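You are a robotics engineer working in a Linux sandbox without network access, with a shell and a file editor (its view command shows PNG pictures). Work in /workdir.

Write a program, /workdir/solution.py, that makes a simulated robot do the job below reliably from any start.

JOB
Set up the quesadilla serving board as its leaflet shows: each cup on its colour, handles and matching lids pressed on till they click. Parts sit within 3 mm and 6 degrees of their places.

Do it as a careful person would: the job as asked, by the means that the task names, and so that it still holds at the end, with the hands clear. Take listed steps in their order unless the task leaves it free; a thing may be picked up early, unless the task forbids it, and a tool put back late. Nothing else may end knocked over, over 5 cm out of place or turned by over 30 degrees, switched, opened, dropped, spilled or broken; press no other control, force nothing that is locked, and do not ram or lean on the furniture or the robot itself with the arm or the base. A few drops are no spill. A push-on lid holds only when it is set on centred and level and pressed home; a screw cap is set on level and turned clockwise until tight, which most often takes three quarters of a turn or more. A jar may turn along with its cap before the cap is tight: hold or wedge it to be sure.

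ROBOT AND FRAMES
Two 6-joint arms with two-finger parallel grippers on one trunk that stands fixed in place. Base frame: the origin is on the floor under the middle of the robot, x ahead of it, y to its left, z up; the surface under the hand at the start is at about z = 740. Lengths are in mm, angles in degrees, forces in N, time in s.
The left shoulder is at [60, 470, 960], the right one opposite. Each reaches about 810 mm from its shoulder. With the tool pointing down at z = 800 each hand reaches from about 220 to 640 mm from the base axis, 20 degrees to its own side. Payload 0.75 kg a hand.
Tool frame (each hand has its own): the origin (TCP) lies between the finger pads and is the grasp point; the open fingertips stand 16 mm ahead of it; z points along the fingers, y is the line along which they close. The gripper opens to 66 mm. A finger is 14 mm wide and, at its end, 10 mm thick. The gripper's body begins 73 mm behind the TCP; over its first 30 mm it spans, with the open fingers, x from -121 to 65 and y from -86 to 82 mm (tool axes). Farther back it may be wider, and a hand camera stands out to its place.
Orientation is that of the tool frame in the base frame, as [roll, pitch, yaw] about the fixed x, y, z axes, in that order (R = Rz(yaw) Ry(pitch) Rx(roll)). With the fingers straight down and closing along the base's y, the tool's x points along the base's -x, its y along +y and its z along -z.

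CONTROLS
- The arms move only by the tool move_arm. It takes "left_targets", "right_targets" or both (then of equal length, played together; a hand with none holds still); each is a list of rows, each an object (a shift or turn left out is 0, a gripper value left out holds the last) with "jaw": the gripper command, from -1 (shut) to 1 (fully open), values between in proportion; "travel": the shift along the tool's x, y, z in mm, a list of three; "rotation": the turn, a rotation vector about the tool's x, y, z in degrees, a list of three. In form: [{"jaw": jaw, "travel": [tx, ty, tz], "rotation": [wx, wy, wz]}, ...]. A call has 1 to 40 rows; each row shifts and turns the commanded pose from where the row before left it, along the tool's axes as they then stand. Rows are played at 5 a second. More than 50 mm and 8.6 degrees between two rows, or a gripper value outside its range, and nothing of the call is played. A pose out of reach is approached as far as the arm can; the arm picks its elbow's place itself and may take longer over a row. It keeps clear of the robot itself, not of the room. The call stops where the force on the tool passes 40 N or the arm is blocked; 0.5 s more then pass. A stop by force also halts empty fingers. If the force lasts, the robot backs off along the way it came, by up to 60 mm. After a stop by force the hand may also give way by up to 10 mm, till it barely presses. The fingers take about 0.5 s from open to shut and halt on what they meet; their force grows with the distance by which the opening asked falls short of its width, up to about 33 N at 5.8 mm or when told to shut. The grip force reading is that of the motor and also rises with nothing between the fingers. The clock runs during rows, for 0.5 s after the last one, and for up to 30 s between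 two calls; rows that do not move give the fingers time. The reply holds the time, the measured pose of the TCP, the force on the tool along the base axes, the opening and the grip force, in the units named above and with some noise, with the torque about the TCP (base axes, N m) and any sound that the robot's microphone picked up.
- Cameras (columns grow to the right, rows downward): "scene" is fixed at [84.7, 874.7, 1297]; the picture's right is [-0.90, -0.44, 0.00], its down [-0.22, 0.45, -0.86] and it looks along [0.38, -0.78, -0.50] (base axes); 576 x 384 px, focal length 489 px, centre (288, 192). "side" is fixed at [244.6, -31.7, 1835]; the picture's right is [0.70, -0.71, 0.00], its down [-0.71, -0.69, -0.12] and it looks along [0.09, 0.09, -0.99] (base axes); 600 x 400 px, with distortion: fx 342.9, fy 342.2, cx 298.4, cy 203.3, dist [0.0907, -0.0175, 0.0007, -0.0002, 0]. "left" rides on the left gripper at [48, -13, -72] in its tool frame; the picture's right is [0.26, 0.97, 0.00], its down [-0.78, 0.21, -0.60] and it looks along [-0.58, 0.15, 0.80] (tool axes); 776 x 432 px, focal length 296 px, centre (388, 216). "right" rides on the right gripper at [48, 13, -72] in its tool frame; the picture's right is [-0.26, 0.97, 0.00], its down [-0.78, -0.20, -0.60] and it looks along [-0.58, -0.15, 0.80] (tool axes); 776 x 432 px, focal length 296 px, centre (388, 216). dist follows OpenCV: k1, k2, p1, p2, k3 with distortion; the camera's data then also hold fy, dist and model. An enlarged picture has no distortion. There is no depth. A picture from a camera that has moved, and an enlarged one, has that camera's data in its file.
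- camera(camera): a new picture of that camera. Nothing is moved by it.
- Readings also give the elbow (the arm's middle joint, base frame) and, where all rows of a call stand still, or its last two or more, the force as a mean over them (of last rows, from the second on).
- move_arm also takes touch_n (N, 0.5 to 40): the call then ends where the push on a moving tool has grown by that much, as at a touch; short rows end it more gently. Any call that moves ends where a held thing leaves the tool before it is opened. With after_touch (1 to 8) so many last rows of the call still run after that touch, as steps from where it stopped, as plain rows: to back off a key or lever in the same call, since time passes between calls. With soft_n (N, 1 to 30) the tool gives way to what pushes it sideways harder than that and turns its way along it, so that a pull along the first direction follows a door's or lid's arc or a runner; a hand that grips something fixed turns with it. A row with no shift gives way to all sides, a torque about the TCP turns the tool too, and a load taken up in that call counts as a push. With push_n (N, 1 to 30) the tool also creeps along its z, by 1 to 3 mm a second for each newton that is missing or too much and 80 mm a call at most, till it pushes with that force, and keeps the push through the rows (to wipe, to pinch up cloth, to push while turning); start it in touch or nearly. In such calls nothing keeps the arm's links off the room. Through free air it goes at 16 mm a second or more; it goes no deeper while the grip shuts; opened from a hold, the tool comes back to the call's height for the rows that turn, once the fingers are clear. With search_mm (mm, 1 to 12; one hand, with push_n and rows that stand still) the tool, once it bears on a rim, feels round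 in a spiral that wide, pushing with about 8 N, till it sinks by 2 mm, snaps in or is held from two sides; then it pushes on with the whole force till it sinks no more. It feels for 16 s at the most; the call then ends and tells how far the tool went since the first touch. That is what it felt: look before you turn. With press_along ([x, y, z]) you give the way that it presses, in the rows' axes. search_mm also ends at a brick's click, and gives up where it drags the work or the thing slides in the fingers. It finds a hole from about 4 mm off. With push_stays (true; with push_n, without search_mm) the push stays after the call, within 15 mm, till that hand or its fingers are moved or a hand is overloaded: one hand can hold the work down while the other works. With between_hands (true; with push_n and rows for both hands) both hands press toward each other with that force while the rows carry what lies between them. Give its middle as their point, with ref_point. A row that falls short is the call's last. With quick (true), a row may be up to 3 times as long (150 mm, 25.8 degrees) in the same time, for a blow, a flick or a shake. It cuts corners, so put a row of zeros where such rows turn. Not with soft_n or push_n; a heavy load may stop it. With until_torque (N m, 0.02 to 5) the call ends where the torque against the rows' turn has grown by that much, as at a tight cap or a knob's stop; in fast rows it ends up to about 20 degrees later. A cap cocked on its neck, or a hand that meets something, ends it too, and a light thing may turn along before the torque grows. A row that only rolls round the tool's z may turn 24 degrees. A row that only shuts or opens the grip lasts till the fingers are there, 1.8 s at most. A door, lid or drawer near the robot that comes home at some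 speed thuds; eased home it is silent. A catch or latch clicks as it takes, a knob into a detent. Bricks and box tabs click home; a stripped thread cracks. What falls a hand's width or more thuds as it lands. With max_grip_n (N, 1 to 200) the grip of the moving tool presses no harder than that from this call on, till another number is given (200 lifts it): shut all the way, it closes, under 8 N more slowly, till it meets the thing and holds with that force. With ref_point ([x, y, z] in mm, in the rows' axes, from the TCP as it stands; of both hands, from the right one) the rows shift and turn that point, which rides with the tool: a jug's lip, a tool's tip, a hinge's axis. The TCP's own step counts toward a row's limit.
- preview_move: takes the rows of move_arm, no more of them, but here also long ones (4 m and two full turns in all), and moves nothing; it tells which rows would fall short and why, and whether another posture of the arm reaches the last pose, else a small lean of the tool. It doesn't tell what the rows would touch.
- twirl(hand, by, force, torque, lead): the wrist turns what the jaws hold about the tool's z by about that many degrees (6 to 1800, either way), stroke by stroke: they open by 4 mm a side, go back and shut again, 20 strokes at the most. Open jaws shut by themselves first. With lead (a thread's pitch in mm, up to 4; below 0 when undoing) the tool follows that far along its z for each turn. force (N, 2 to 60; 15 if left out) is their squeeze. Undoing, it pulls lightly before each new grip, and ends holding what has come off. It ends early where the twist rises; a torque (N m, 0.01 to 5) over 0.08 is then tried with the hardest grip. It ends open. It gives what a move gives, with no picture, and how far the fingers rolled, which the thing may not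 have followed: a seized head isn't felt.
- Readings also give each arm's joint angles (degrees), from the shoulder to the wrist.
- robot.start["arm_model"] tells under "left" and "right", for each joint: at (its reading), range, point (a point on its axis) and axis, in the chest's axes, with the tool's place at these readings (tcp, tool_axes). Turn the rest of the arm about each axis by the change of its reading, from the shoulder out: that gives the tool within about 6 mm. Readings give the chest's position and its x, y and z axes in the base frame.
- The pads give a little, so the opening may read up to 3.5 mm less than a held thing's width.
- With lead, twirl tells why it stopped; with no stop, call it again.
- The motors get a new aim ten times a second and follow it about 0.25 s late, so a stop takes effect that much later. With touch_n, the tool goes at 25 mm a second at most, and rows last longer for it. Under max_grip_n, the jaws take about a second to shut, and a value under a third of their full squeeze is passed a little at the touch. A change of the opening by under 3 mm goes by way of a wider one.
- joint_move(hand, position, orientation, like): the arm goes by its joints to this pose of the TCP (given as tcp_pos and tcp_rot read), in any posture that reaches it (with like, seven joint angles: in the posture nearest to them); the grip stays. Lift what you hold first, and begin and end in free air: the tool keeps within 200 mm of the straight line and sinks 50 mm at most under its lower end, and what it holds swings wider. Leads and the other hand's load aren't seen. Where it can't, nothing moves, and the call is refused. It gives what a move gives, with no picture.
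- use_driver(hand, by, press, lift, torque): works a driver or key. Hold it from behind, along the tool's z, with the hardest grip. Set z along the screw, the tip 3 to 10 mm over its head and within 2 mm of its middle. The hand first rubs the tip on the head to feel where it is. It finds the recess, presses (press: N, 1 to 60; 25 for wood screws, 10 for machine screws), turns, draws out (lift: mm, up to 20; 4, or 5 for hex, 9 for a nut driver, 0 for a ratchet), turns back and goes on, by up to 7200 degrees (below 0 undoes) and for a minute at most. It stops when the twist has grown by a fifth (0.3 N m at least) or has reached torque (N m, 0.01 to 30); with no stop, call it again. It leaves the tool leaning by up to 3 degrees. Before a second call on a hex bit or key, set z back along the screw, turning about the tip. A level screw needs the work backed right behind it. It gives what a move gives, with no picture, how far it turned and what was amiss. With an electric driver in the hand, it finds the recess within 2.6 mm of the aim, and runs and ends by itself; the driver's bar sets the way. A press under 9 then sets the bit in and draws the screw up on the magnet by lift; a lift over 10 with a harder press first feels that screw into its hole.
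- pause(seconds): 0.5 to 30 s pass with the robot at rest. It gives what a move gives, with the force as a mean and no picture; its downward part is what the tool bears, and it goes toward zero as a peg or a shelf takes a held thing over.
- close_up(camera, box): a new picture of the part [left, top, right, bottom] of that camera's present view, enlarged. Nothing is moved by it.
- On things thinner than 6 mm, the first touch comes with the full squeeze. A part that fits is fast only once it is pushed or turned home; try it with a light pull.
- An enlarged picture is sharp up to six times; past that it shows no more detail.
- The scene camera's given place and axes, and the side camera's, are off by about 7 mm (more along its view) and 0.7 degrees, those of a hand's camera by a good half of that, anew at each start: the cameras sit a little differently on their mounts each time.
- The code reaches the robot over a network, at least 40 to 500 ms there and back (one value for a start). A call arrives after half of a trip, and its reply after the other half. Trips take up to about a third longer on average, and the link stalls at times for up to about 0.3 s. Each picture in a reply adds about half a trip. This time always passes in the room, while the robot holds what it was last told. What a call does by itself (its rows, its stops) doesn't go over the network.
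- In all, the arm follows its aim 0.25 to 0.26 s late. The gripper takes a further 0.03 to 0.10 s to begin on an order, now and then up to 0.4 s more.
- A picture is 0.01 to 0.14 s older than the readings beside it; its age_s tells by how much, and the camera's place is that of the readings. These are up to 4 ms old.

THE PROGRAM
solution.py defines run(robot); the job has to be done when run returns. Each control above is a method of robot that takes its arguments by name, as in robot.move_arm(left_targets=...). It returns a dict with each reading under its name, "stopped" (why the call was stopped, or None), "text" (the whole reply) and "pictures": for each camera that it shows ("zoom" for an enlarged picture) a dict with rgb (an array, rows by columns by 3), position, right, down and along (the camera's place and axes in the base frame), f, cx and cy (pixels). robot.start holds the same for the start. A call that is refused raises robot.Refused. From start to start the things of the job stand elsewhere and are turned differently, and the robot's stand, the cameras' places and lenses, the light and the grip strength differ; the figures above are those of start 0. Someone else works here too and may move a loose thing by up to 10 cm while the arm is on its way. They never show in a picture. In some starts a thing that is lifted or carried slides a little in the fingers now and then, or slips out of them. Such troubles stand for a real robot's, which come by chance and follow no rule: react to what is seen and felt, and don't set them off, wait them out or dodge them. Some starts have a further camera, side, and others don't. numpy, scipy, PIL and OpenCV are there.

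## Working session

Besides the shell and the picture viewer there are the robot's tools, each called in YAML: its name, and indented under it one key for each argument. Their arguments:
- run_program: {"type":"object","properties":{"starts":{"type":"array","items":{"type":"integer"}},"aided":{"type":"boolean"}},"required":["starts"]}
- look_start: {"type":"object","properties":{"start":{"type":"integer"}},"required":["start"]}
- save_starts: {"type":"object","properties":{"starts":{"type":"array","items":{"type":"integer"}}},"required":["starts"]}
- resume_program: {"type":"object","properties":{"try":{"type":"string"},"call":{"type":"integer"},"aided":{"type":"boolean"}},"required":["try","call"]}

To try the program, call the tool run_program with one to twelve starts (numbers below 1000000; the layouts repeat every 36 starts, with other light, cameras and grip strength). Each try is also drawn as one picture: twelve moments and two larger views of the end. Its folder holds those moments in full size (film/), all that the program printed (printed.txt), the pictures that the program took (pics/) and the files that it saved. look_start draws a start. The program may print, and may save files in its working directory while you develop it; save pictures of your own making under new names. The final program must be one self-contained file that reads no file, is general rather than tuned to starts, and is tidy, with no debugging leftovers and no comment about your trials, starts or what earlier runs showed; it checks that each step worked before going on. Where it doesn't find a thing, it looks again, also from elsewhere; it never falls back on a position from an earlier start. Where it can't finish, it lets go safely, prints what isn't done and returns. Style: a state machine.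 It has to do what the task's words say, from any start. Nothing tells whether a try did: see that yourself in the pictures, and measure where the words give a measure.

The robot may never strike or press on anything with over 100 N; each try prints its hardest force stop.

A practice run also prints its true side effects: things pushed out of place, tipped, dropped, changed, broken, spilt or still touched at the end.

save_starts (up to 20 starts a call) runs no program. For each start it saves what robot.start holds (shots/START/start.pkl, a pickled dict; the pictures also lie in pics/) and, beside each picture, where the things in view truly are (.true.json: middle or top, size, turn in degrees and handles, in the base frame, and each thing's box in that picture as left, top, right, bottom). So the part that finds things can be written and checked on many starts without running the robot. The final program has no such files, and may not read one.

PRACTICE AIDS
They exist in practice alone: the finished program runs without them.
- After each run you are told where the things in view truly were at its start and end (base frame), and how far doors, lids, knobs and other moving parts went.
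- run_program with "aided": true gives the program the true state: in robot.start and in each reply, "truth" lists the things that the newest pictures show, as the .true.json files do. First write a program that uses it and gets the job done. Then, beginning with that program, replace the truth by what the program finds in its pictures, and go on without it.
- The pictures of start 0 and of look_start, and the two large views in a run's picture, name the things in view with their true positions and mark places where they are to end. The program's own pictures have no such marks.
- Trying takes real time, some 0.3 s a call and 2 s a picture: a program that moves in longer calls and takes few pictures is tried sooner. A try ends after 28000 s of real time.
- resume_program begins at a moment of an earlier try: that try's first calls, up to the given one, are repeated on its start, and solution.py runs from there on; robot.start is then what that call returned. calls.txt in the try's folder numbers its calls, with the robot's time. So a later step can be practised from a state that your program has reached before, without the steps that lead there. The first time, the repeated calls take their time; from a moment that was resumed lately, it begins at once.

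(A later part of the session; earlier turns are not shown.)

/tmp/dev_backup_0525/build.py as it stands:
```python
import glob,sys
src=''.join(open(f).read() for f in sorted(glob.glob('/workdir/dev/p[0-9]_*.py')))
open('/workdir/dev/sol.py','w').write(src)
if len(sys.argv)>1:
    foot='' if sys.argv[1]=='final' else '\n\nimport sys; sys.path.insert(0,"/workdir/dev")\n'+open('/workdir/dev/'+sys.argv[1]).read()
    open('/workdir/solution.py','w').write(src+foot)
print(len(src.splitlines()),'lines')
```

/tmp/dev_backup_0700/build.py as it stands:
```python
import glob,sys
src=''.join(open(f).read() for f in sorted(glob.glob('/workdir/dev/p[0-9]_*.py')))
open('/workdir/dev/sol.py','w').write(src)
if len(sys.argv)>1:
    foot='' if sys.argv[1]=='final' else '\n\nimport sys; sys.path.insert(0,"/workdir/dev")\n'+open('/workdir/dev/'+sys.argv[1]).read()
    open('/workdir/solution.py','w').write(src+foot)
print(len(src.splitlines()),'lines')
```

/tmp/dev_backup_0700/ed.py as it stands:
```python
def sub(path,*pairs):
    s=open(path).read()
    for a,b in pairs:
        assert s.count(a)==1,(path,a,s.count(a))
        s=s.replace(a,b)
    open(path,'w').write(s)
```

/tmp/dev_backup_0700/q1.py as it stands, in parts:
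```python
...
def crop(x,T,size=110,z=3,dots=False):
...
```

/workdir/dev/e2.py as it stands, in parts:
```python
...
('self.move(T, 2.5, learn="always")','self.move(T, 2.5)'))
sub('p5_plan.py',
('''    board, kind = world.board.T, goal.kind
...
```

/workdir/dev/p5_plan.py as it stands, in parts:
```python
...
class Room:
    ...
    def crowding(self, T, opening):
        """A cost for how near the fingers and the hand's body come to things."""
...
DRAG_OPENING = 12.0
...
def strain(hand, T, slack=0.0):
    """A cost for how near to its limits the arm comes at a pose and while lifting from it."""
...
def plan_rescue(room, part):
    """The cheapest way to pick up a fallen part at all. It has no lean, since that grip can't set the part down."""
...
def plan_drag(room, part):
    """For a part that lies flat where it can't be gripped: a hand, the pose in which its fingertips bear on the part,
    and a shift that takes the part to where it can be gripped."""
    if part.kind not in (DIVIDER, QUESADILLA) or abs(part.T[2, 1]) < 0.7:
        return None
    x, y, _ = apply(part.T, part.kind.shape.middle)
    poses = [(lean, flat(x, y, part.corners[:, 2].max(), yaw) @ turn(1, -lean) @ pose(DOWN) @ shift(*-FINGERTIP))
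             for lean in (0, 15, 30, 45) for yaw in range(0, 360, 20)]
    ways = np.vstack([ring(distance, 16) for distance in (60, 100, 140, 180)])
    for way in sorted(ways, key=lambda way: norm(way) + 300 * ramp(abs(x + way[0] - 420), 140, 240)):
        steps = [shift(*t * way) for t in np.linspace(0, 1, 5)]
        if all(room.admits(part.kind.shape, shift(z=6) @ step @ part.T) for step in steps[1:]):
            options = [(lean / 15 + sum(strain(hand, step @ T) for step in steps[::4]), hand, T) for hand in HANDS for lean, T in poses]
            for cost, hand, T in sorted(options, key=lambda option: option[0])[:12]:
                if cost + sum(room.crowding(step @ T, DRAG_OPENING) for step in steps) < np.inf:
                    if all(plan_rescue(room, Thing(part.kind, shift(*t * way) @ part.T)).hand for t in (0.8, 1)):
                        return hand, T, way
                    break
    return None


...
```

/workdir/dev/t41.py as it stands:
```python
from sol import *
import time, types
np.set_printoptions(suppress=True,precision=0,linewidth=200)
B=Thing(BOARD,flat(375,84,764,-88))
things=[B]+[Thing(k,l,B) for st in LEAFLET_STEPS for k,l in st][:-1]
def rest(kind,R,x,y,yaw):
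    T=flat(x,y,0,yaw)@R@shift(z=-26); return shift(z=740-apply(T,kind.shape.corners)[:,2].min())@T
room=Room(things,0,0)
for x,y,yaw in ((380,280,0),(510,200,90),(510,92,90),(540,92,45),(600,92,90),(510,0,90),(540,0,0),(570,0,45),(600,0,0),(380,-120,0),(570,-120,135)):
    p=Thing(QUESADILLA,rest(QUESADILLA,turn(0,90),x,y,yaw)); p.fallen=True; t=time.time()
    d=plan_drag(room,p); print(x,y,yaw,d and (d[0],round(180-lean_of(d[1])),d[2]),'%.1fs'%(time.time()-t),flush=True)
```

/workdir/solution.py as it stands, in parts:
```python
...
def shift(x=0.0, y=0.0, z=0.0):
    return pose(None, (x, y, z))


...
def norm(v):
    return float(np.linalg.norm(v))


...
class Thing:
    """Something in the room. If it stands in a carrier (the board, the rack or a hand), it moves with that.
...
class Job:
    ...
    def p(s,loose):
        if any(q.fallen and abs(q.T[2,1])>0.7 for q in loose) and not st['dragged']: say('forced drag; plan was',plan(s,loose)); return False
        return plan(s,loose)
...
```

```bash
cd /workdir/dev; cat > e.py <<'EOF'
from ed import sub
sub('p5_plan.py',
('''            options = [(lean / 15 + sum(strain(hand, step @ T) for step in steps[::4]), hand, T) for hand in HANDS for lean, T in poses]
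            for cost, hand, T in sorted(options, key=lambda option: option[0])[:12]:
                if cost + sum(room.crowding(step @ T, DRAG_OPENING) for step in steps) < np.inf:
                    if all(plan_rescue(room, Thing(part.kind, shift(*t * way) @ part.T)).hand for t in (0.8, 1)):
                        return hand, T, way
                    break
''','''            options = sorted(((lean / 15 + strain(hand, T) + strain(hand, steps[-1] @ T), hand, T)
                              for hand in HANDS for lean, T in poses), key=lambda option: option[0])
            clear = [(hand, T, way) for cost, hand, T in options[:12]
                     if cost < np.inf and all(room.crowding(step @ T, DRAG_OPENING) < np.inf for step in steps)]
            if clear and all(plan_rescue(room, Thing(part.kind, shift(*t * way) @ part.T)).hand for t in (0.8, 1)):
                return clear[0]
'''))
EOF
python e.py; python build.py final; timeout 200 python t41.py; cd /workdir; python -c "import ast;ast.parse(open('solution.py').read())"; diff /tmp/solution_final_0627.py solution.py; cp solution.py /tmp/solution_final_0750.py; awk 'length>135' solution.py | wc -l
```

```text
2318 lines
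380 280 0 ('left', 0, array([42., 42.,  0.])) 0.3s
510 200 90 ('left', 0, array([42., 42.,  0.])) 0.3s
510 92 90 ('left', 15, array([42., 42.,  0.])) 0.4s
540 92 45 ('left', 15, array([ 0., 60.,  0.])) 0.4s
600 92 90 ('left', 30, array([-42.,  42.,   0.])) 0.3s
510 0 90 ('left', 30, array([42., 42.,  0.])) 0.2s
540 0 0 ('left', 30, array([  0., 100.,   0.])) 1.2s
570 0 45 ('right', 45, array([ -0., -60.,   0.])) 0.2s
600 0 0 ('left', 45, array([ 54., 129.,   0.])) 0.6s
380 -120 0 ('right', 0, array([ 42., -42.,   0.])) 0.3s
570 -120 135 ('right', 15, array([-60.,   0.,   0.])) 0.4s
1132a1133,1137
>     def wipe(self, way, force):
>         """Moves by a level shift, and keeps pushing down meanwhile."""
>         back, count = self.tool[:3, :3].T, int(norm(way) / 5)
>         self.play([{"travel": (back @ way / count).tolist()}] * count, push_n=force, press_along=(back @ -UP).tolist())
> 
1222c1227
< Carry = collections.namedtuple("Carry", "cost hand lean grip held")
---
> Carry = collections.namedtuple("Carry", "cost hand lean grip held width", defaults=[None])
1225,1227c1230,1235
< # How a part that lies on the table is gripped: at what point of its z, along which line (y, turned so), and its width there.
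< RESCUES = {"handle": (32, turn(0, 90), 12), "divider": (23, turn(0, 90), 46), "cup": (22, np.eye(4), 51),
<            "lid": (7, np.eye(4), 54), "spoon": (18, turn(2, 90), 7), "quesadilla": (26, turn(0, 90), 50)}
---
> DRAG_OPENING = 12.0
> # The ways to grip a fallen part: at what point of its z, along which of its axes, and its width there.
> ALONG_X, ALONG_Y, ALONG_Z = turn(2, 90), np.eye(4), turn(0, 90)
> RESCUES = {"handle": [(32, ALONG_Z, 12), (32, ALONG_Y, 14)], "divider": [(23, ALONG_Z, 46), (12, ALONG_Y, 6)],
>            "cup": [(22, ALONG_Y, 51)], "lid": [(7, ALONG_Y, 54)], "spoon": [(18, ALONG_X, 7), (18, ALONG_Y, 7)],
>            "quesadilla": [(26, ALONG_Z, 50), (10, ALONG_Y, 15)]}
1328,1332d1335
<     height, across, width = RESCUES[part.kind.name]
<     frames = [shift(z=height) @ across @ turn(1, lean) @ turn(2, flip) for lean in range(0, 360, 15) for flip in (0, 180)]
<     frames = [turn(2, yaw) @ F for F in frames for yaw in part.kind.turns]
<     grips = [Grip(3 - depth / 2 + 2 * (1 - (part.T @ F)[2, 2] ** 2), F @ shift(z=depth) @ shift(*-FINGERTIP),
<                   min(width + 20, WIDE_OPEN)) for F in frames for depth in (6, 4, 1.5)]
1334,1337c1337,1345
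<     for hand in HANDS:
<         grip = stance(room, hand, part.kind, part.T, grips, False)
<         if grip.cost < best.cost:
<             best = Carry(grip.cost, hand, None, grip, grip.pose)
---
>     for height, across, width in RESCUES[part.kind.name]:
>         frames = [shift(z=height) @ across @ turn(1, lean) @ turn(2, flip) for lean in range(0, 360, 15) for flip in (0, 180)]
>         frames = [turn(2, yaw) @ F for F in frames for yaw in part.kind.turns]
>         grips = [Grip(3 - depth / 2 + 2 * (1 - (part.T @ F)[2, 2] ** 2), F @ shift(z=depth) @ shift(*-FINGERTIP),
>                       min(width + 20, WIDE_OPEN)) for F in frames for depth in (6, 4, 1.5)]
>         for hand in HANDS:
>             grip = stance(room, hand, part.kind, part.T, grips, False)
>             if grip.cost < best.cost:
>                 best = Carry(grip.cost, hand, None, grip, grip.pose, width)
1340a1349,1369
> def plan_drag(room, part):
>     """For a part that lies flat where it can't be gripped: a hand, the pose in which its fingertips bear on the part,
>     and a shift that takes the part to where it can be gripped."""
>     if part.kind not in (DIVIDER, QUESADILLA) or abs(part.T[2, 1]) < 0.7:
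>         return None
>     x, y, _ = apply(part.T, part.kind.shape.middle)
>     poses = [(lean, flat(x, y, part.corners[:, 2].max(), yaw) @ turn(1, -lean) @ pose(DOWN) @ shift(*-FINGERTIP))
>              for lean in (0, 15, 30, 45) for yaw in range(0, 360, 20)]
>     ways = np.vstack([ring(distance, 16) for distance in (60, 100, 140, 180)])
>     for way in sorted(ways, key=lambda way: norm(way) + 300 * ramp(abs(x + way[0] - 420), 140, 240)):
>         steps = [shift(*t * way) for t in np.linspace(0, 1, 5)]
>         if all(room.admits(part.kind.shape, shift(z=6) @ step @ part.T) for step in steps[1:]):
>             options = sorted(((lean / 15 + strain(hand, T) + strain(hand, steps[-1] @ T), hand, T)
>                               for hand in HANDS for lean, T in poses), key=lambda option: option[0])
>             clear = [(hand, T, way) for cost, hand, T in options[:12]
>                      if cost < np.inf and all(room.crowding(step @ T, DRAG_OPENING) < np.inf for step in steps)]
>             if clear and all(plan_rescue(room, Thing(part.kind, shift(*t * way) @ part.T)).hand for t in (0.8, 1)):
>                 return clear[0]
>     return None
> 
> 
1569,1570c1598,1599
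< State = enum.Enum("State", "CALIBRATE SURVEY CHOOSE SEARCH APPROACH GRASP PASS_ON SHOW ALIGN INSERT STRAIGHTEN "
<                            "RELEASE SQUARE WITHDRAW CHECK RECOVER SET_ASIDE INSPECT FINISH DONE")
---
> State = enum.Enum("State", "CALIBRATE SURVEY CHOOSE SEARCH DRAG APPROACH GRASP PASS_ON SHOW ALIGN INSERT "
>                            "STRAIGHTEN RELEASE SQUARE WITHDRAW CHECK RECOVER SET_ASIDE INSPECT FINISH DONE")
1586a1616
>         self.dragging = None
1788a1819,1822
>         for part in loose:
>             self.part, self.dragging = part, part.fallen and plan_drag(Room(world.things(part), *LEEWAYS[0]), part)
>             if self.dragging:
>                 return State.DRAG
1895a1930,1942
>     def drag(self):
>         """Slides a part that lies flat, under the fingertips, to where it can be gripped. It is then looked for anew."""
>         (hand, T, way), part = self.dragging, self.part
>         arm = self.use(hand)
>         arm.travel(shift(z=8) @ T, DRAG_OPENING)
>         part.put(shift(*way) @ part.T)
>         self.lose(part)
>         self.goal.tries += 1
>         arm.press(3)
>         arm.wipe(way, 3)
>         arm.lift(40)
>         return State.CHOOSE
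> 
1930c1977
<         if not arm.clasp(RESCUES[kind.name][2] if self.carry.lean is None else kind.width, kind.squeeze):
---
>         if not arm.clasp(self.carry.width or kind.width, kind.squeeze):
1
```

run_program:
  starts: [102,103,104,105,106,107,120,121]

```text
start 102: the program ran to its end; ended at 1512 s after 808 calls; force stops 0; side effects: none; picture: runs/044_start102/film.png
truly, at the start (base frame, mm): serving board middle [397.0, -1.0, 757.0], turned -86.0 degrees; divider middle [369.0, 334.0, 769.0], turned -81.0 degrees; divider middle [373.0, 305.0, 769.0], turned -81.0 degrees; divider middle [378.0, 275.0, 769.0], turned -81.0 degrees; divider middle [383.0, 246.0, 769.0], turned -81.0 degrees; divider middle [388.0, 216.0, 769.0], turned -81.0 degrees; dip spoon middle [291.0, 312.0, 786.0], turned -81.0 degrees; dip spoon middle [299.0, 262.0, 786.0], turned -81.0 degrees; dip spoon middle [308.0, 213.0, 786.0], turned -81.0 degrees; toasted quesadilla middle [554.0, 335.0, 770.0], turned -83.0 degrees; toasted quesadilla middle [558.0, 301.0, 770.0], turned -83.0 degrees; toasted quesadilla middle [562.0, 267.0, 770.0], turned -83.0 degrees; toasted quesadilla middle [656.0, 310.0, 766.0], turned -158.0 degrees; salsa cup middle [610.0, -180.0, 757.0], turned 143.0 degrees; sour cream cup middle [508.0, -235.0, 757.0], turned -134.0 degrees; guacamole cup middle [491.0, -379.0, 757.0], turned -123.0 degrees
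truly, at the end (base frame, mm): serving board middle [399.0, 0.0, 757.0], turned -86.0 degrees; divider middle [400.0, -4.0, 775.0], turned 94.0 degrees; divider middle [396.0, 55.0, 775.0], turned -86.0 degrees; divider middle [394.0, 83.0, 775.0], turned -86.0 degrees; divider middle [391.0, 112.0, 775.0], turned -86.0 degrees; divider middle [398.0, 25.0, 775.0], turned -86.0 degrees; dip spoon middle [470.0, -99.0, 790.0], turned -86.0 degrees; dip spoon middle [344.0, -109.0, 790.0], turned -85.0 degrees; dip spoon middle [407.0, -105.0, 790.0], turned -86.0 degrees; toasted quesadilla middle [396.0, 10.0, 790.0], turned -86.0 degrees; toasted quesadilla middle [396.0, 39.0, 790.0], turned -86.0 degrees; toasted quesadilla middle [394.0, 69.0, 790.0], turned -86.0 degrees; toasted quesadilla middle [391.0, 99.0, 790.0], turned -87.0 degrees; salsa cup middle [341.0, -57.0, 772.0], turned 124.0 degrees; sour cream cup middle [403.0, -53.0, 772.0], turned -115.0 degrees; guacamole cup middle [466.0, -48.0, 772.0], turned -44.0 degrees
APPROACH: the red cup is not where it was

start 103: the program ran to its end; ended at 1262 s after 747 calls; force stops 0; side effects: none; picture: runs/044_start103/film.png
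truly, at the start (base frame, mm): serving board middle [393.0, 26.0, 757.0], turned -90.0 degrees; divider middle [390.0, 355.0, 769.0], turned -97.0 degrees; divider middle [386.0, 325.0, 769.0], turned -97.0 degrees; divider middle [382.0, 296.0, 769.0], turned -97.0 degrees; divider middle [379.0, 266.0, 769.0], turned -97.0 degrees; divider middle [375.0, 236.0, 769.0], turned -97.0 degrees; dip spoon middle [310.0, 356.0, 786.0], turned -97.0 degrees; dip spoon middle [303.0, 306.0, 786.0], turned -97.0 degrees; dip spoon middle [297.0, 256.0, 786.0], turned -97.0 degrees; toasted quesadilla middle [562.0, 343.0, 770.0], turned -74.0 degrees; toasted quesadilla middle [571.0, 310.0, 770.0], turned -74.0 degrees; toasted quesadilla middle [554.0, 26.0, 766.0], turned 33.0 degrees; toasted quesadilla middle [645.0, 129.0, 766.0], turned 5.0 degrees; salsa cup middle [478.0, -369.0, 757.0], turned -164.0 degrees; sour cream cup middle [607.0, -241.0, 757.0], turned 114.0 degrees; guacamole cup middle [364.0, -204.0, 757.0], turned -24.0 degrees
truly, at the end (base frame, mm): serving board middle [393.0, 26.0, 757.0], turned -90.0 degrees; divider middle [394.0, 139.0, 775.0], turned -90.0 degrees; divider middle [393.0, 52.0, 775.0], turned -90.0 degrees; divider middle [394.0, 80.0, 775.0], turned -90.0 degrees; divider middle [394.0, 109.0, 775.0], turned -90.0 degrees; divider middle [394.0, 22.0, 775.0], turned -90.0 degrees; dip spoon middle [456.0, -78.0, 790.0], turned -91.0 degrees; dip spoon middle [392.0, -78.0, 790.0], turned -90.0 degrees; dip spoon middle [330.0, -79.0, 790.0], turned -90.0 degrees; toasted quesadilla middle [391.0, 37.0, 790.0], turned -90.0 degrees; toasted quesadilla middle [392.0, 66.0, 790.0], turned -90.0 degrees; toasted quesadilla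 middle [393.0, 124.0, 790.0], turned 89.0 degrees; toasted quesadilla middle [392.0, 95.0, 790.0], turned 89.0 degrees; salsa cup middle [331.0, -26.0, 772.0], turned -118.0 degrees; sour cream cup middle [394.0, -27.0, 772.0], turned 129.0 degrees; guacamole cup middle [457.0, -27.0, 772.0], turned 55.0 degrees

start 104: the program ran to its end; ended at 1263 s after 708 calls; force stops 0; side effects: none; picture: runs/044_start104/film.png
truly, at the start (base frame, mm): serving board middle [397.0, 21.0, 757.0], turned -90.0 degrees; divider middle [416.0, 330.0, 769.0], turned -91.0 degrees; divider middle [415.0, 300.0, 769.0], turned -91.0 degrees; divider middle [415.0, 270.0, 769.0], turned -91.0 degrees; divider middle [414.0, 240.0, 769.0], turned -91.0 degrees; divider middle [413.0, 210.0, 769.0], turned -91.0 degrees; dip spoon middle [336.0, 322.0, 786.0], turned -91.0 degrees; dip spoon middle [335.0, 272.0, 786.0], turned -91.0 degrees; dip spoon middle [334.0, 222.0, 786.0], turned -91.0 degrees; toasted quesadilla middle [556.0, 360.0, 770.0], turned -92.0 degrees; toasted quesadilla middle [555.0, 326.0, 770.0], turned -92.0 degrees; toasted quesadilla middle [554.0, 292.0, 770.0], turned -92.0 degrees; toasted quesadilla middle [577.0, 157.0, 766.0], turned 159.0 degrees; salsa cup middle [456.0, -277.0, 757.0], turned -170.0 degrees; sour cream cup middle [551.0, -416.0, 757.0], turned -159.0 degrees; guacamole cup middle [477.0, -199.0, 757.0], turned 71.0 degrees
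truly, at the end (base frame, mm): serving board middle [396.0, 22.0, 757.0], turned -90.0 degrees; divider middle [396.0, 47.0, 775.0], turned -90.0 degrees; divider middle [396.0, 76.0, 775.0], turned -90.0 degrees; divider middle [396.0, 105.0, 775.0], turned -90.0 degrees; divider middle [397.0, 18.0, 775.0], turned -90.0 degrees; divider middle [396.0, 134.0, 775.0], turned -90.0 degrees; dip spoon middle [460.0, -83.0, 790.0], turned -90.0 degrees; dip spoon middle [396.0, -84.0, 790.0], turned -88.0 degrees; dip spoon middle [334.0, -84.0, 790.0], turned -90.0 degrees; toasted quesadilla middle [395.0, 90.0, 790.0], turned -90.0 degrees; toasted quesadilla middle [395.0, 62.0, 790.0], turned -90.0 degrees; toasted quesadilla middle [395.0, 32.0, 790.0], turned -90.0 degrees; toasted quesadilla middle [394.0, 119.0, 790.0], turned -90.0 degrees; salsa cup middle [334.0, -31.0, 772.0], turned -141.0 degrees; sour cream cup middle [396.0, -31.0, 772.0], turned -116.0 degrees; guacamole cup middle [459.0, -31.0, 772.0], turned 117.0 degrees

start 105: the program ran to its end; ended at 1797 s after 900 calls; force stops 0; side effects: none; picture: runs/044_start105/film.png
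truly, at the start (base frame, mm): serving board middle [386.0, -25.0, 757.0], turned -89.0 degrees; divider middle [386.0, 289.0, 769.0], turned -88.0 degrees; divider middle [387.0, 259.0, 769.0], turned -88.0 degrees; divider middle [387.0, 229.0, 769.0], turned -88.0 degrees; divider middle [388.0, 199.0, 769.0], turned -88.0 degrees; divider middle [389.0, 169.0, 769.0], turned -88.0 degrees; dip spoon middle [306.0, 276.0, 786.0], turned -88.0 degrees; dip spoon middle [307.0, 226.0, 786.0], turned -88.0 degrees; dip spoon middle [309.0, 176.0, 786.0], turned -88.0 degrees; toasted quesadilla middle [564.0, 302.0, 770.0], turned -90.0 degrees; toasted quesadilla middle [538.0, 76.0, 766.0], turned 0.0 degrees; toasted quesadilla middle [620.0, 83.0, 766.0], turned -24.0 degrees; toasted quesadilla middle [564.0, 200.0, 770.0], turned -90.0 degrees; salsa cup middle [396.0, -300.0, 757.0], turned 110.0 degrees; sour cream cup middle [482.0, -295.0, 757.0], turned 148.0 degrees; guacamole cup middle [287.0, -470.0, 757.0], turned 154.0 degrees
truly, at the end (base frame, mm): serving board middle [386.0, -25.0, 757.0], turned -89.0 degrees; divider middle [386.0, -30.0, 775.0], turned 91.0 degrees; divider middle [386.0, 29.0, 775.0], turned -89.0 degrees; divider middle [385.0, 58.0, 775.0], turned -89.0 degrees; divider middle [386.0, -1.0, 775.0], turned -89.0 degrees; divider middle [385.0, 86.0, 775.0], turned -89.0 degrees; dip spoon middle [389.0, -131.0, 790.0], turned -88.0 degrees; dip spoon middle [326.0, -131.0, 790.0], turned -89.0 degrees; dip spoon middle [451.0, -129.0, 790.0], turned -91.0 degrees; toasted quesadilla middle [386.0, -14.0, 790.0], turned 91.0 degrees; toasted quesadilla middle [385.0, 44.0, 790.0], turned 90.0 degrees; toasted quesadilla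 middle [384.0, 72.0, 790.0], turned 91.0 degrees; toasted quesadilla middle [385.0, 14.0, 790.0], turned -89.0 degrees; salsa cup middle [325.0, -80.0, 772.0], turned 141.0 degrees; sour cream cup middle [388.0, -78.0, 772.0], turned 148.0 degrees; guacamole cup middle [450.0, -77.0, 772.0], turned -114.0 degrees
APPROACH: the green lid is not where it was
GRASP: the fingers missed the quesadilla

start 106: the program ran to its end; ended at 1456 s after 761 calls; force stops 0; side effects: none; picture: runs/044_start106/film.png
truly, at the start (base frame, mm): serving board middle [380.0, 13.0, 757.0], turned -86.0 degrees; divider middle [380.0, 331.0, 769.0], turned -94.0 degrees; divider middle [378.0, 301.0, 769.0], turned -94.0 degrees; divider middle [376.0, 271.0, 769.0], turned -94.0 degrees; divider middle [374.0, 241.0, 769.0], turned -94.0 degrees; divider middle [372.0, 212.0, 769.0], turned -94.0 degrees; dip spoon middle [300.0, 327.0, 786.0], turned -94.0 degrees; dip spoon middle [296.0, 277.0, 786.0], turned -94.0 degrees; dip spoon middle [293.0, 227.0, 786.0], turned -94.0 degrees; toasted quesadilla middle [468.0, 321.0, 766.0], turned 174.0 degrees; toasted quesadilla middle [550.0, 302.0, 770.0], turned -90.0 degrees; toasted quesadilla middle [550.0, 268.0, 770.0], turned -90.0 degrees; toasted quesadilla middle [652.0, 204.0, 766.0], turned -8.0 degrees; salsa cup middle [466.0, -222.0, 757.0], turned -92.0 degrees; sour cream cup middle [445.0, -300.0, 757.0], turned 107.0 degrees; guacamole cup middle [351.0, -205.0, 757.0], turned -6.0 degrees
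truly, at the end (base frame, mm): serving board middle [378.0, 14.0, 757.0], turned -86.0 degrees; divider middle [370.0, 127.0, 775.0], turned -86.0 degrees; divider middle [377.0, 39.0, 775.0], turned -86.0 degrees; divider middle [374.0, 69.0, 775.0], turned -86.0 degrees; divider middle [373.0, 97.0, 775.0], turned -86.0 degrees; divider middle [379.0, 10.0, 775.0], turned -86.0 degrees; dip spoon middle [448.0, -86.0, 790.0], turned -86.0 degrees; dip spoon middle [387.0, -91.0, 790.0], turned -87.0 degrees; dip spoon middle [323.0, -95.0, 790.0], turned -85.0 degrees; toasted quesadilla middle [378.0, 24.0, 790.0], turned -86.0 degrees; toasted quesadilla middle [375.0, 53.0, 790.0], turned -86.0 degrees; toasted quesadilla middle [373.0, 82.0, 790.0], turned -86.0 degrees; toasted quesadilla middle [372.0, 112.0, 790.0], turned -86.0 degrees; salsa cup middle [320.0, -45.0, 772.0], turned -56.0 degrees; sour cream cup middle [383.0, -39.0, 772.0], turned 36.0 degrees; guacamole cup middle [445.0, -34.0, 772.0], turned -77.0 degrees

start 107: the program ran to its end; ended at 1634 s after 900 calls; force stops 0; side effects: none; picture: runs/044_start107/film.png
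truly, at the start (base frame, mm): serving board middle [385.0, -78.0, 757.0], turned -92.0 degrees; divider middle [421.0, 244.0, 769.0], turned -103.0 degrees; divider middle [414.0, 215.0, 769.0], turned -103.0 degrees; divider middle [407.0, 185.0, 769.0], turned -103.0 degrees; divider middle [401.0, 156.0, 769.0], turned -103.0 degrees; divider middle [394.0, 127.0, 769.0], turned -103.0 degrees; dip spoon middle [341.0, 252.0, 786.0], turned -103.0 degrees; dip spoon middle [330.0, 203.0, 786.0], turned -103.0 degrees; dip spoon middle [318.0, 155.0, 786.0], turned -103.0 degrees; toasted quesadilla middle [541.0, 246.0, 770.0], turned -92.0 degrees; toasted quesadilla middle [540.0, 212.0, 770.0], turned -92.0 degrees; toasted quesadilla middle [612.0, 13.0, 766.0], turned -12.0 degrees; toasted quesadilla middle [634.0, 159.0, 766.0], turned 9.0 degrees; salsa cup middle [500.0, -299.0, 757.0], turned 70.0 degrees; sour cream cup middle [645.0, -307.0, 757.0], turned -144.0 degrees; guacamole cup middle [389.0, -312.0, 757.0], turned 45.0 degrees
truly, at the end (base frame, mm): serving board middle [385.0, -78.0, 757.0], turned -92.0 degrees; divider middle [385.0, -82.0, 775.0], turned 88.0 degrees; divider middle [385.0, -54.0, 775.0], turned 89.0 degrees; divider middle [386.0, -25.0, 775.0], turned 88.0 degrees; divider middle [387.0, 4.0, 775.0], turned -92.0 degrees; divider middle [389.0, 33.0, 775.0], turned -92.0 degrees; dip spoon middle [382.0, -183.0, 790.0], turned -95.0 degrees; dip spoon middle [319.0, -182.0, 790.0], turned -92.0 degrees; dip spoon middle [444.0, -185.0, 790.0], turned -92.0 degrees; toasted quesadilla middle [386.0, -40.0, 790.0], turned -91.0 degrees; toasted quesadilla middle [386.0, -70.0, 790.0], turned 88.0 degrees;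 toasted quesadilla middle [387.0, -10.0, 790.0], turned -92.0 degrees; toasted quesadilla middle [388.0, 20.0, 790.0], turned 88.0 degrees; salsa cup middle [321.0, -130.0, 772.0], turned 114.0 degrees; sour cream cup middle [382.0, -132.0, 772.0], turned -26.0 degrees; guacamole cup middle [446.0, -133.0, 772.0], turned 43.0 degrees
INSERT: the spoon does not go down into its place
INSERT: the spoon does not go down into its place
ALIGN: the quesadilla seems to have moved in the fingers

start 120: the program ran to its end; ended at 1680 s after 971 calls; force stops 0; side effects: none; picture: runs/044_start120/film.png
truly, at the start (base frame, mm): serving board middle [388.0, -94.0, 757.0], turned -90.0 degrees; divider middle [429.0, 242.0, 769.0], turned -107.0 degrees; divider middle [420.0, 213.0, 769.0], turned -107.0 degrees; divider middle [412.0, 184.0, 769.0], turned -107.0 degrees; divider middle [403.0, 156.0, 769.0], turned -107.0 degrees; divider middle [395.0, 127.0, 769.0], turned -107.0 degrees; dip spoon middle [349.0, 255.0, 786.0], turned -107.0 degrees; dip spoon middle [335.0, 207.0, 786.0], turned -107.0 degrees; dip spoon middle [321.0, 159.0, 786.0], turned -107.0 degrees; toasted quesadilla middle [685.0, 161.0, 766.0], turned -11.0 degrees; toasted quesadilla middle [550.0, 202.0, 770.0], turned -90.0 degrees; toasted quesadilla middle [625.0, -70.0, 766.0], turned -172.0 degrees; toasted quesadilla middle [550.0, 134.0, 770.0], turned -90.0 degrees; salsa cup middle [418.0, -302.0, 757.0], turned 90.0 degrees; sour cream cup middle [525.0, -307.0, 757.0], turned 88.0 degrees; guacamole cup middle [309.0, -297.0, 757.0], turned 88.0 degrees
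truly, at the end (base frame, mm): serving board middle [386.0, -98.0, 757.0], turned -89.0 degrees; divider middle [386.0, -102.0, 775.0], turned 91.0 degrees; divider middle [386.0, -73.0, 775.0], turned 91.0 degrees; divider middle [386.0, -44.0, 775.0], turned 91.0 degrees; divider middle [385.0, -15.0, 775.0], turned 91.0 degrees; divider middle [384.0, 14.0, 775.0], turned -89.0 degrees; dip spoon middle [388.0, -202.0, 790.0], turned -89.0 degrees; dip spoon middle [326.0, -204.0, 790.0], turned -89.0 degrees; dip spoon middle [450.0, -202.0, 790.0], turned -89.0 degrees; toasted quesadilla middle [384.0, -29.0, 790.0], turned -89.0 degrees; toasted quesadilla middle [386.0, -87.0, 790.0], turned 91.0 degrees; toasted quesadilla middle [384.0, 0.0, 790.0], turned 91.0 degrees; toasted quesadilla middle [386.0, -58.0, 790.0], turned 91.0 degrees; salsa cup middle [325.0, -153.0, 772.0], turned 76.0 degrees; sour cream cup middle [388.0, -151.0, 772.0], turned 131.0 degrees; guacamole cup middle [451.0, -150.0, 772.0], turned 58.0 degrees
APPROACH: the white cup is not where it was
ALIGN: the quesadilla seems to have moved in the fingers
ALIGN: the quesadilla seems to have moved in the fingers

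start 121: the program ran to its end; ended at 1518 s after 707 calls; force stops 0; side effects: none; picture: runs/044_start121/film.png
truly, at the start (base frame, mm): serving board middle [392.0, 23.0, 757.0], turned -86.0 degrees; divider middle [386.0, 369.0, 769.0], turned -89.0 degrees; divider middle [387.0, 339.0, 769.0], turned -89.0 degrees; divider middle [387.0, 309.0, 769.0], turned -89.0 degrees; divider middle [388.0, 279.0, 769.0], turned -89.0 degrees; divider middle [389.0, 249.0, 769.0], turned -89.0 degrees; dip spoon middle [306.0, 357.0, 786.0], turned -89.0 degrees; dip spoon middle [307.0, 307.0, 786.0], turned -89.0 degrees; dip spoon middle [309.0, 257.0, 786.0], turned -89.0 degrees; toasted quesadilla middle [539.0, 336.0, 770.0], turned -80.0 degrees; toasted quesadilla middle [664.0, 303.0, 766.0], turned -174.0 degrees; toasted quesadilla middle [551.0, 269.0, 770.0], turned -80.0 degrees; toasted quesadilla middle [580.0, 57.0, 766.0], turned -64.0 degrees; salsa cup middle [622.0, -156.0, 757.0], turned -18.0 degrees; sour cream cup middle [423.0, -237.0, 757.0], turned -130.0 degrees; guacamole cup middle [317.0, -221.0, 757.0], turned 101.0 degrees
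truly, at the end (base frame, mm): serving board middle [392.0, 23.0, 757.0], turned -86.0 degrees; divider middle [385.0, 135.0, 775.0], turned -86.0 degrees; divider middle [387.0, 106.0, 775.0], turned -86.0 degrees; divider middle [391.0, 48.0, 775.0], turned -86.0 degrees; divider middle [389.0, 77.0, 775.0], turned -86.0 degrees; divider middle [393.0, 19.0, 775.0], turned -86.0 degrees; dip spoon middle [463.0, -78.0, 790.0], turned -84.0 degrees; dip spoon middle [399.0, -82.0, 790.0], turned -81.0 degrees; dip spoon middle [336.0, -85.0, 790.0], turned -87.0 degrees; toasted quesadilla middle [392.0, 35.0, 790.0], turned -86.0 degrees; toasted quesadilla middle [386.0, 92.0, 790.0], turned 94.0 degrees; toasted quesadilla middle [390.0, 63.0, 790.0], turned -86.0 degrees; toasted quesadilla middle [385.0, 120.0, 790.0], turned -86.0 degrees; salsa cup middle [333.0, -34.0, 772.0], turned -44.0 degrees; sour cream cup middle [396.0, -30.0, 772.0], turned -66.0 degrees; guacamole cup middle [458.0, -25.0, 772.0], turned -171.0 degrees
ALIGN: the right arm did not get there: stopped in row 8 (right hand): the held thing left the tool; the commanded pose is now the measured one
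```

```bash
cd /workdir; cmp solution.py /tmp/solution_final_0750.py && echo "solution.py is the tested file"; cat > dev/meas.py <<'EOF'
import numpy as np
from scipy.optimize import least_squares
def measure(name,b,d,s,q,c):
    seats={'d':[(-112+29*k,0) for k in range(5)],'s':[(105,v) for v in(-63,0,63)],'q':[(-97.5+29*k,0) for k in range(4)],'c':[(54,v) for v in(-63,0,63)]}
    def loc(x,p):
        a=np.radians(x[2]); e=np.array(p[:2],float)-x[:2]; return np.array([e@(np.cos(a),np.sin(a)),e@(-np.sin(a),np.cos(a))])
    def err(x,k,p,i=None):
        E=[loc(x,p)-t for t in seats[k]]; return E[i] if i is not None else min(E,key=np.linalg.norm)
    b=np.array(b,float)
    x=least_squares(lambda x:np.r_[(x-b)/.3,np.ravel([err(x,k,p) for k,P in(('d',d),('s',s)) for p in P])/.7],b,bounds=(b-.5,b+.5)).x
    o=[]
    for k,P in(('d',d),('s',s),('q',q),('c',c)):
        e=max(np.linalg.norm(err(x,k,p,i if k=='c' else None)) for i,p in enumerate(P)); per=360 if k=='s' else 180
        a=0 if k=='c' else max(abs((p[2]-x[2]+per/2)%per-per/2) for p in P); o.append('%s %.1f mm %.1f deg'%(k,e,a))
    print(name,' | '.join(o))
EOF
cd dev; python - <<'EOF'
from meas import measure as m
m(102,(399,0,-86),[(400,-4,94),(396,55,-86),(394,83,-86),(391,112,-86),(398,25,-86)],[(470,-99,-86),(344,-109,-85),(407,-105,-86)],[(396,10,-86),(396,39,-86),(394,69,-86),(391,99,-87)],[(341,-57),(403,-53),(466,-48)])
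m(103,(393,26,-90),[(394,139,-90),(393,52,-90),(394,80,-90),(394,109,-90),(394,22,-90)],[(456,-78,-91),(392,-78,-90),(330,-79,-90)],[(391,37,-90),(392,66,-90),(393,124,89),(392,95,89)],[(331,-26),(394,-27),(457,-27)])
m(104,(396,22,-90),[(396,47,-90),(396,76,-90),(396,105,-90),(397,18,-90),(396,134,-90)],[(460,-83,-90),(396,-84,-88),(334,-84,-90)],[(395,90,-90),(395,62,-90),(395,32,-90),(394,119,-90)],[(334,-31),(396,-31),(459,-31)])
m(105,(386,-25,-89),[(386,-30,91),(386,29,-89),(385,58,-89),(386,-1,-89),(385,86,-89)],[(389,-131,-88),(326,-131,-89),(451,-129,-91)],[(386,-14,91),(385,44,90),(384,72,91),(385,14,-89)],[(325,-80),(388,-78),(450,-77)])
m(106,(378,14,-86),[(370,127,-86),(377,39,-86),(374,69,-86),(373,97,-86),(379,10,-86)],[(448,-86,-86),(387,-91,-87),(323,-95,-85)],[(378,24,-86),(375,53,-86),(373,82,-86),(372,112,-86)],[(320,-45),(383,-39),(445,-34)])
m(107,(385,-78,-92),[(385,-82,88),(385,-54,89),(386,-25,88),(387,4,-92),(389,33,-92)],[(382,-183,-95),(319,-182,-92),(444,-185,-92)],[(386,-40,-91),(386,-70,88),(387,-10,-92),(388,20,88)],[(321,-130),(382,-132),(446,-133)])
m(120,(386,-98,-89),[(386,-102,91),(386,-73,91),(386,-44,91),(385,-15,91),(384,14,-89)],[(388,-202,-89),(326,-204,-89),(450,-202,-89)],[(384,-29,-89),(386,-87,91),(384,0,91),(386,-58,91)],[(325,-153),(388,-151),(451,-150)])
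m(121,(392,23,-86),[(385,135,-86),(387,106,-86),(391,48,-86),(389,77,-86),(393,19,-86)],[(463,-78,-84),(399,-82,-81),(336,-85,-87)],[(392,35,-86),(386,92,94),(390,63,-86),(385,120,-86)],[(333,-34),(396,-30),(458,-25)])
EOF
cat > ends.py <<'EOF'
import sys,glob
from PIL import Image, ImageDraw
ds=sorted(glob.glob(f'/workdir/runs/{sys.argv[1]}_*')); W,H=480,360
out=Image.new('RGB',(W*4,H*((len(ds)+3)//4)))
for i,d in enumerate(ds):
    fs=sorted(f for f in glob.glob(d+'/pics/*.png') if '/000_' not in f and 'scene' not in f)
    fs.sort(key=lambda f:int(f.split('/')[-1].split('_')[0]))
    im=Image.open(fs[-1]).convert('RGB').crop((100,0,676,432)).resize((W,H)); ImageDraw.Draw(im).text((4,4),d.split('/')[-1],fill=(255,255,0)); out.paste(im,(W*(i%4),H*(i//4)))
out.save('/tmp/ends.png')
EOF
python ends.py 044; ls /workdir/runs/044_start102/film
```

```text
solution.py is the tested file
102 d 1.1 mm 0.1 deg | s 1.0 mm 0.9 deg | q 2.7 mm 1.1 deg | c 1.3 mm 0.0 deg
103 d 0.8 mm 0.2 deg | s 1.1 mm 0.8 deg | q 2.3 mm 0.8 deg | c 1.8 mm 0.0 deg
104 d 0.8 mm 0.2 deg | s 1.0 mm 1.8 deg | q 1.9 mm 0.2 deg | c 1.5 mm 0.0 deg
105 d 0.9 mm 0.0 deg | s 1.0 mm 2.0 deg | q 0.8 mm 1.0 deg | c 1.4 mm 0.0 deg
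106 d 1.1 mm 0.1 deg | s 1.3 mm 1.1 deg | q 0.9 mm 0.1 deg | c 1.1 mm 0.0 deg
107 d 0.9 mm 0.8 deg | s 0.7 mm 3.2 deg | q 2.3 mm 0.8 deg | c 1.3 mm 0.0 deg
120 d 0.7 mm 0.0 deg | s 1.1 mm 0.0 deg | q 1.1 mm 0.0 deg | c 1.3 mm 0.0 deg
121 d 0.4 mm 0.2 deg | s 1.0 mm 5.2 deg | q 1.9 mm 0.2 deg | c 1.8 mm 0.0 deg
00_0s.png
01_49s.png
02_96s.png
03_186s.png
04_265s.png
05_369s.png
06_508s.png
07_698s.png
08_906s.png
09_1117s.png
10_1310s.png
11_1512s.png
```

View /tmp/ends.png

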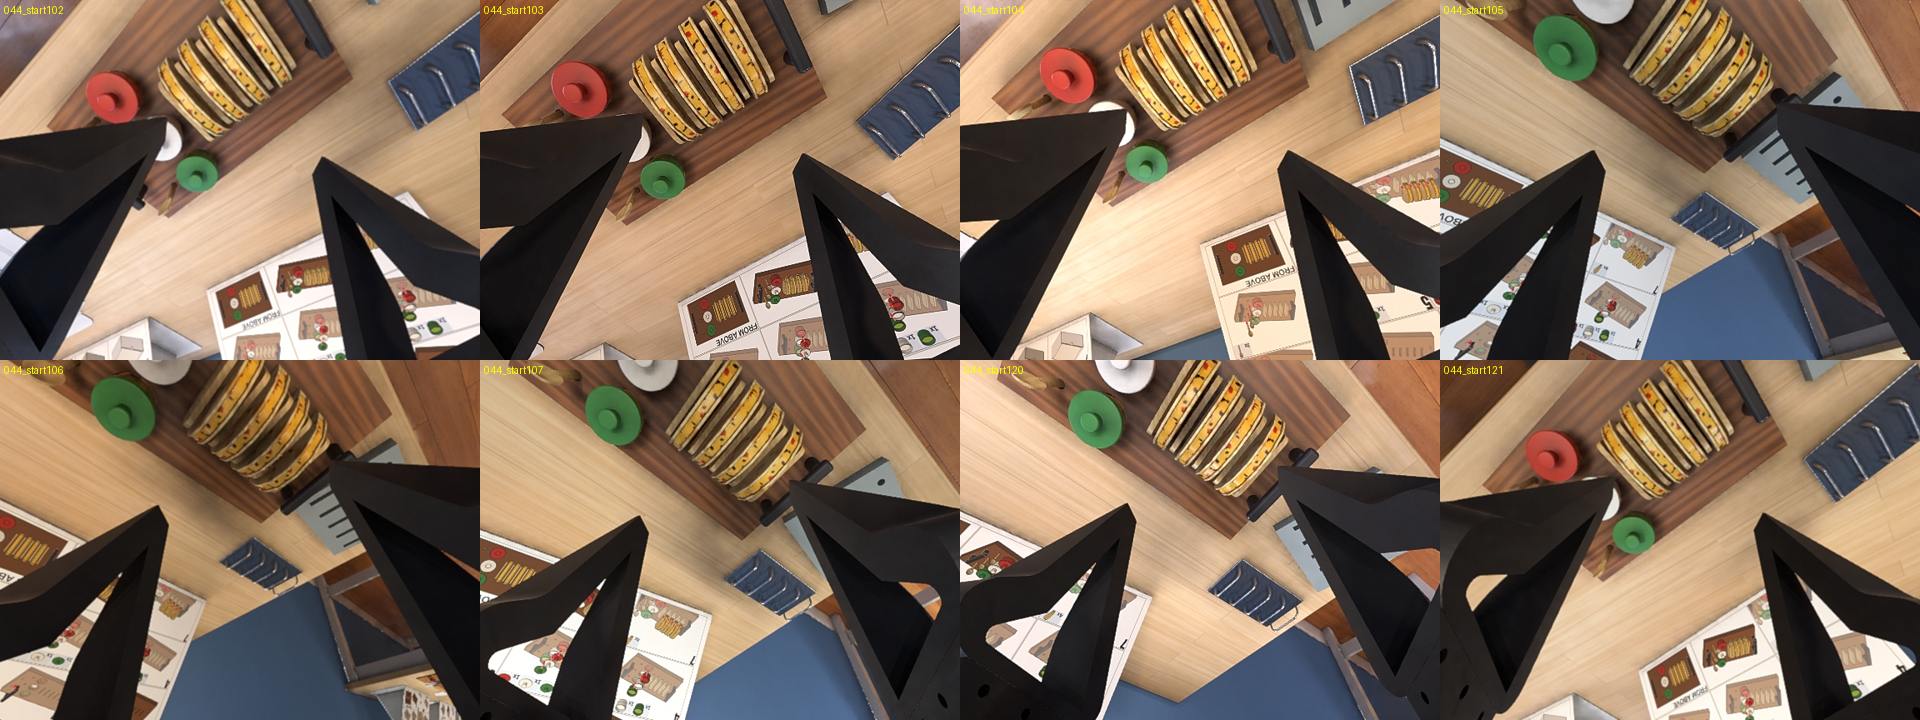

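```bash
cd /workdir/dev; cat > ends2.py <<'EOF'
import sys,glob
from PIL import Image, ImageDraw
ds=sorted(glob.glob(f'/workdir/runs/{sys.argv[1]}_*')); W,H=480,380
out=Image.new('RGB',(W*4,H*((len(ds)+3)//4)))
for i,d in enumerate(ds):
    im=Image.open(sorted(glob.glob(d+'/film/*.png'))[-1]).convert('RGB'); w,h=im.size
    im=im.crop((int(w*.38),int(h*.36),int(w*.80),int(h*.86))).resize((W,H),Image.LANCZOS); ImageDraw.Draw(im).text((4,4),d.split('/')[-1],fill=(255,255,0)); out.paste(im,(W*(i%4),H*(i//4)))
out.save('/tmp/ends.png'); print(w,h)
EOF
python ends2.py 044
```

```text
640 400
```

View /tmp/ends.png

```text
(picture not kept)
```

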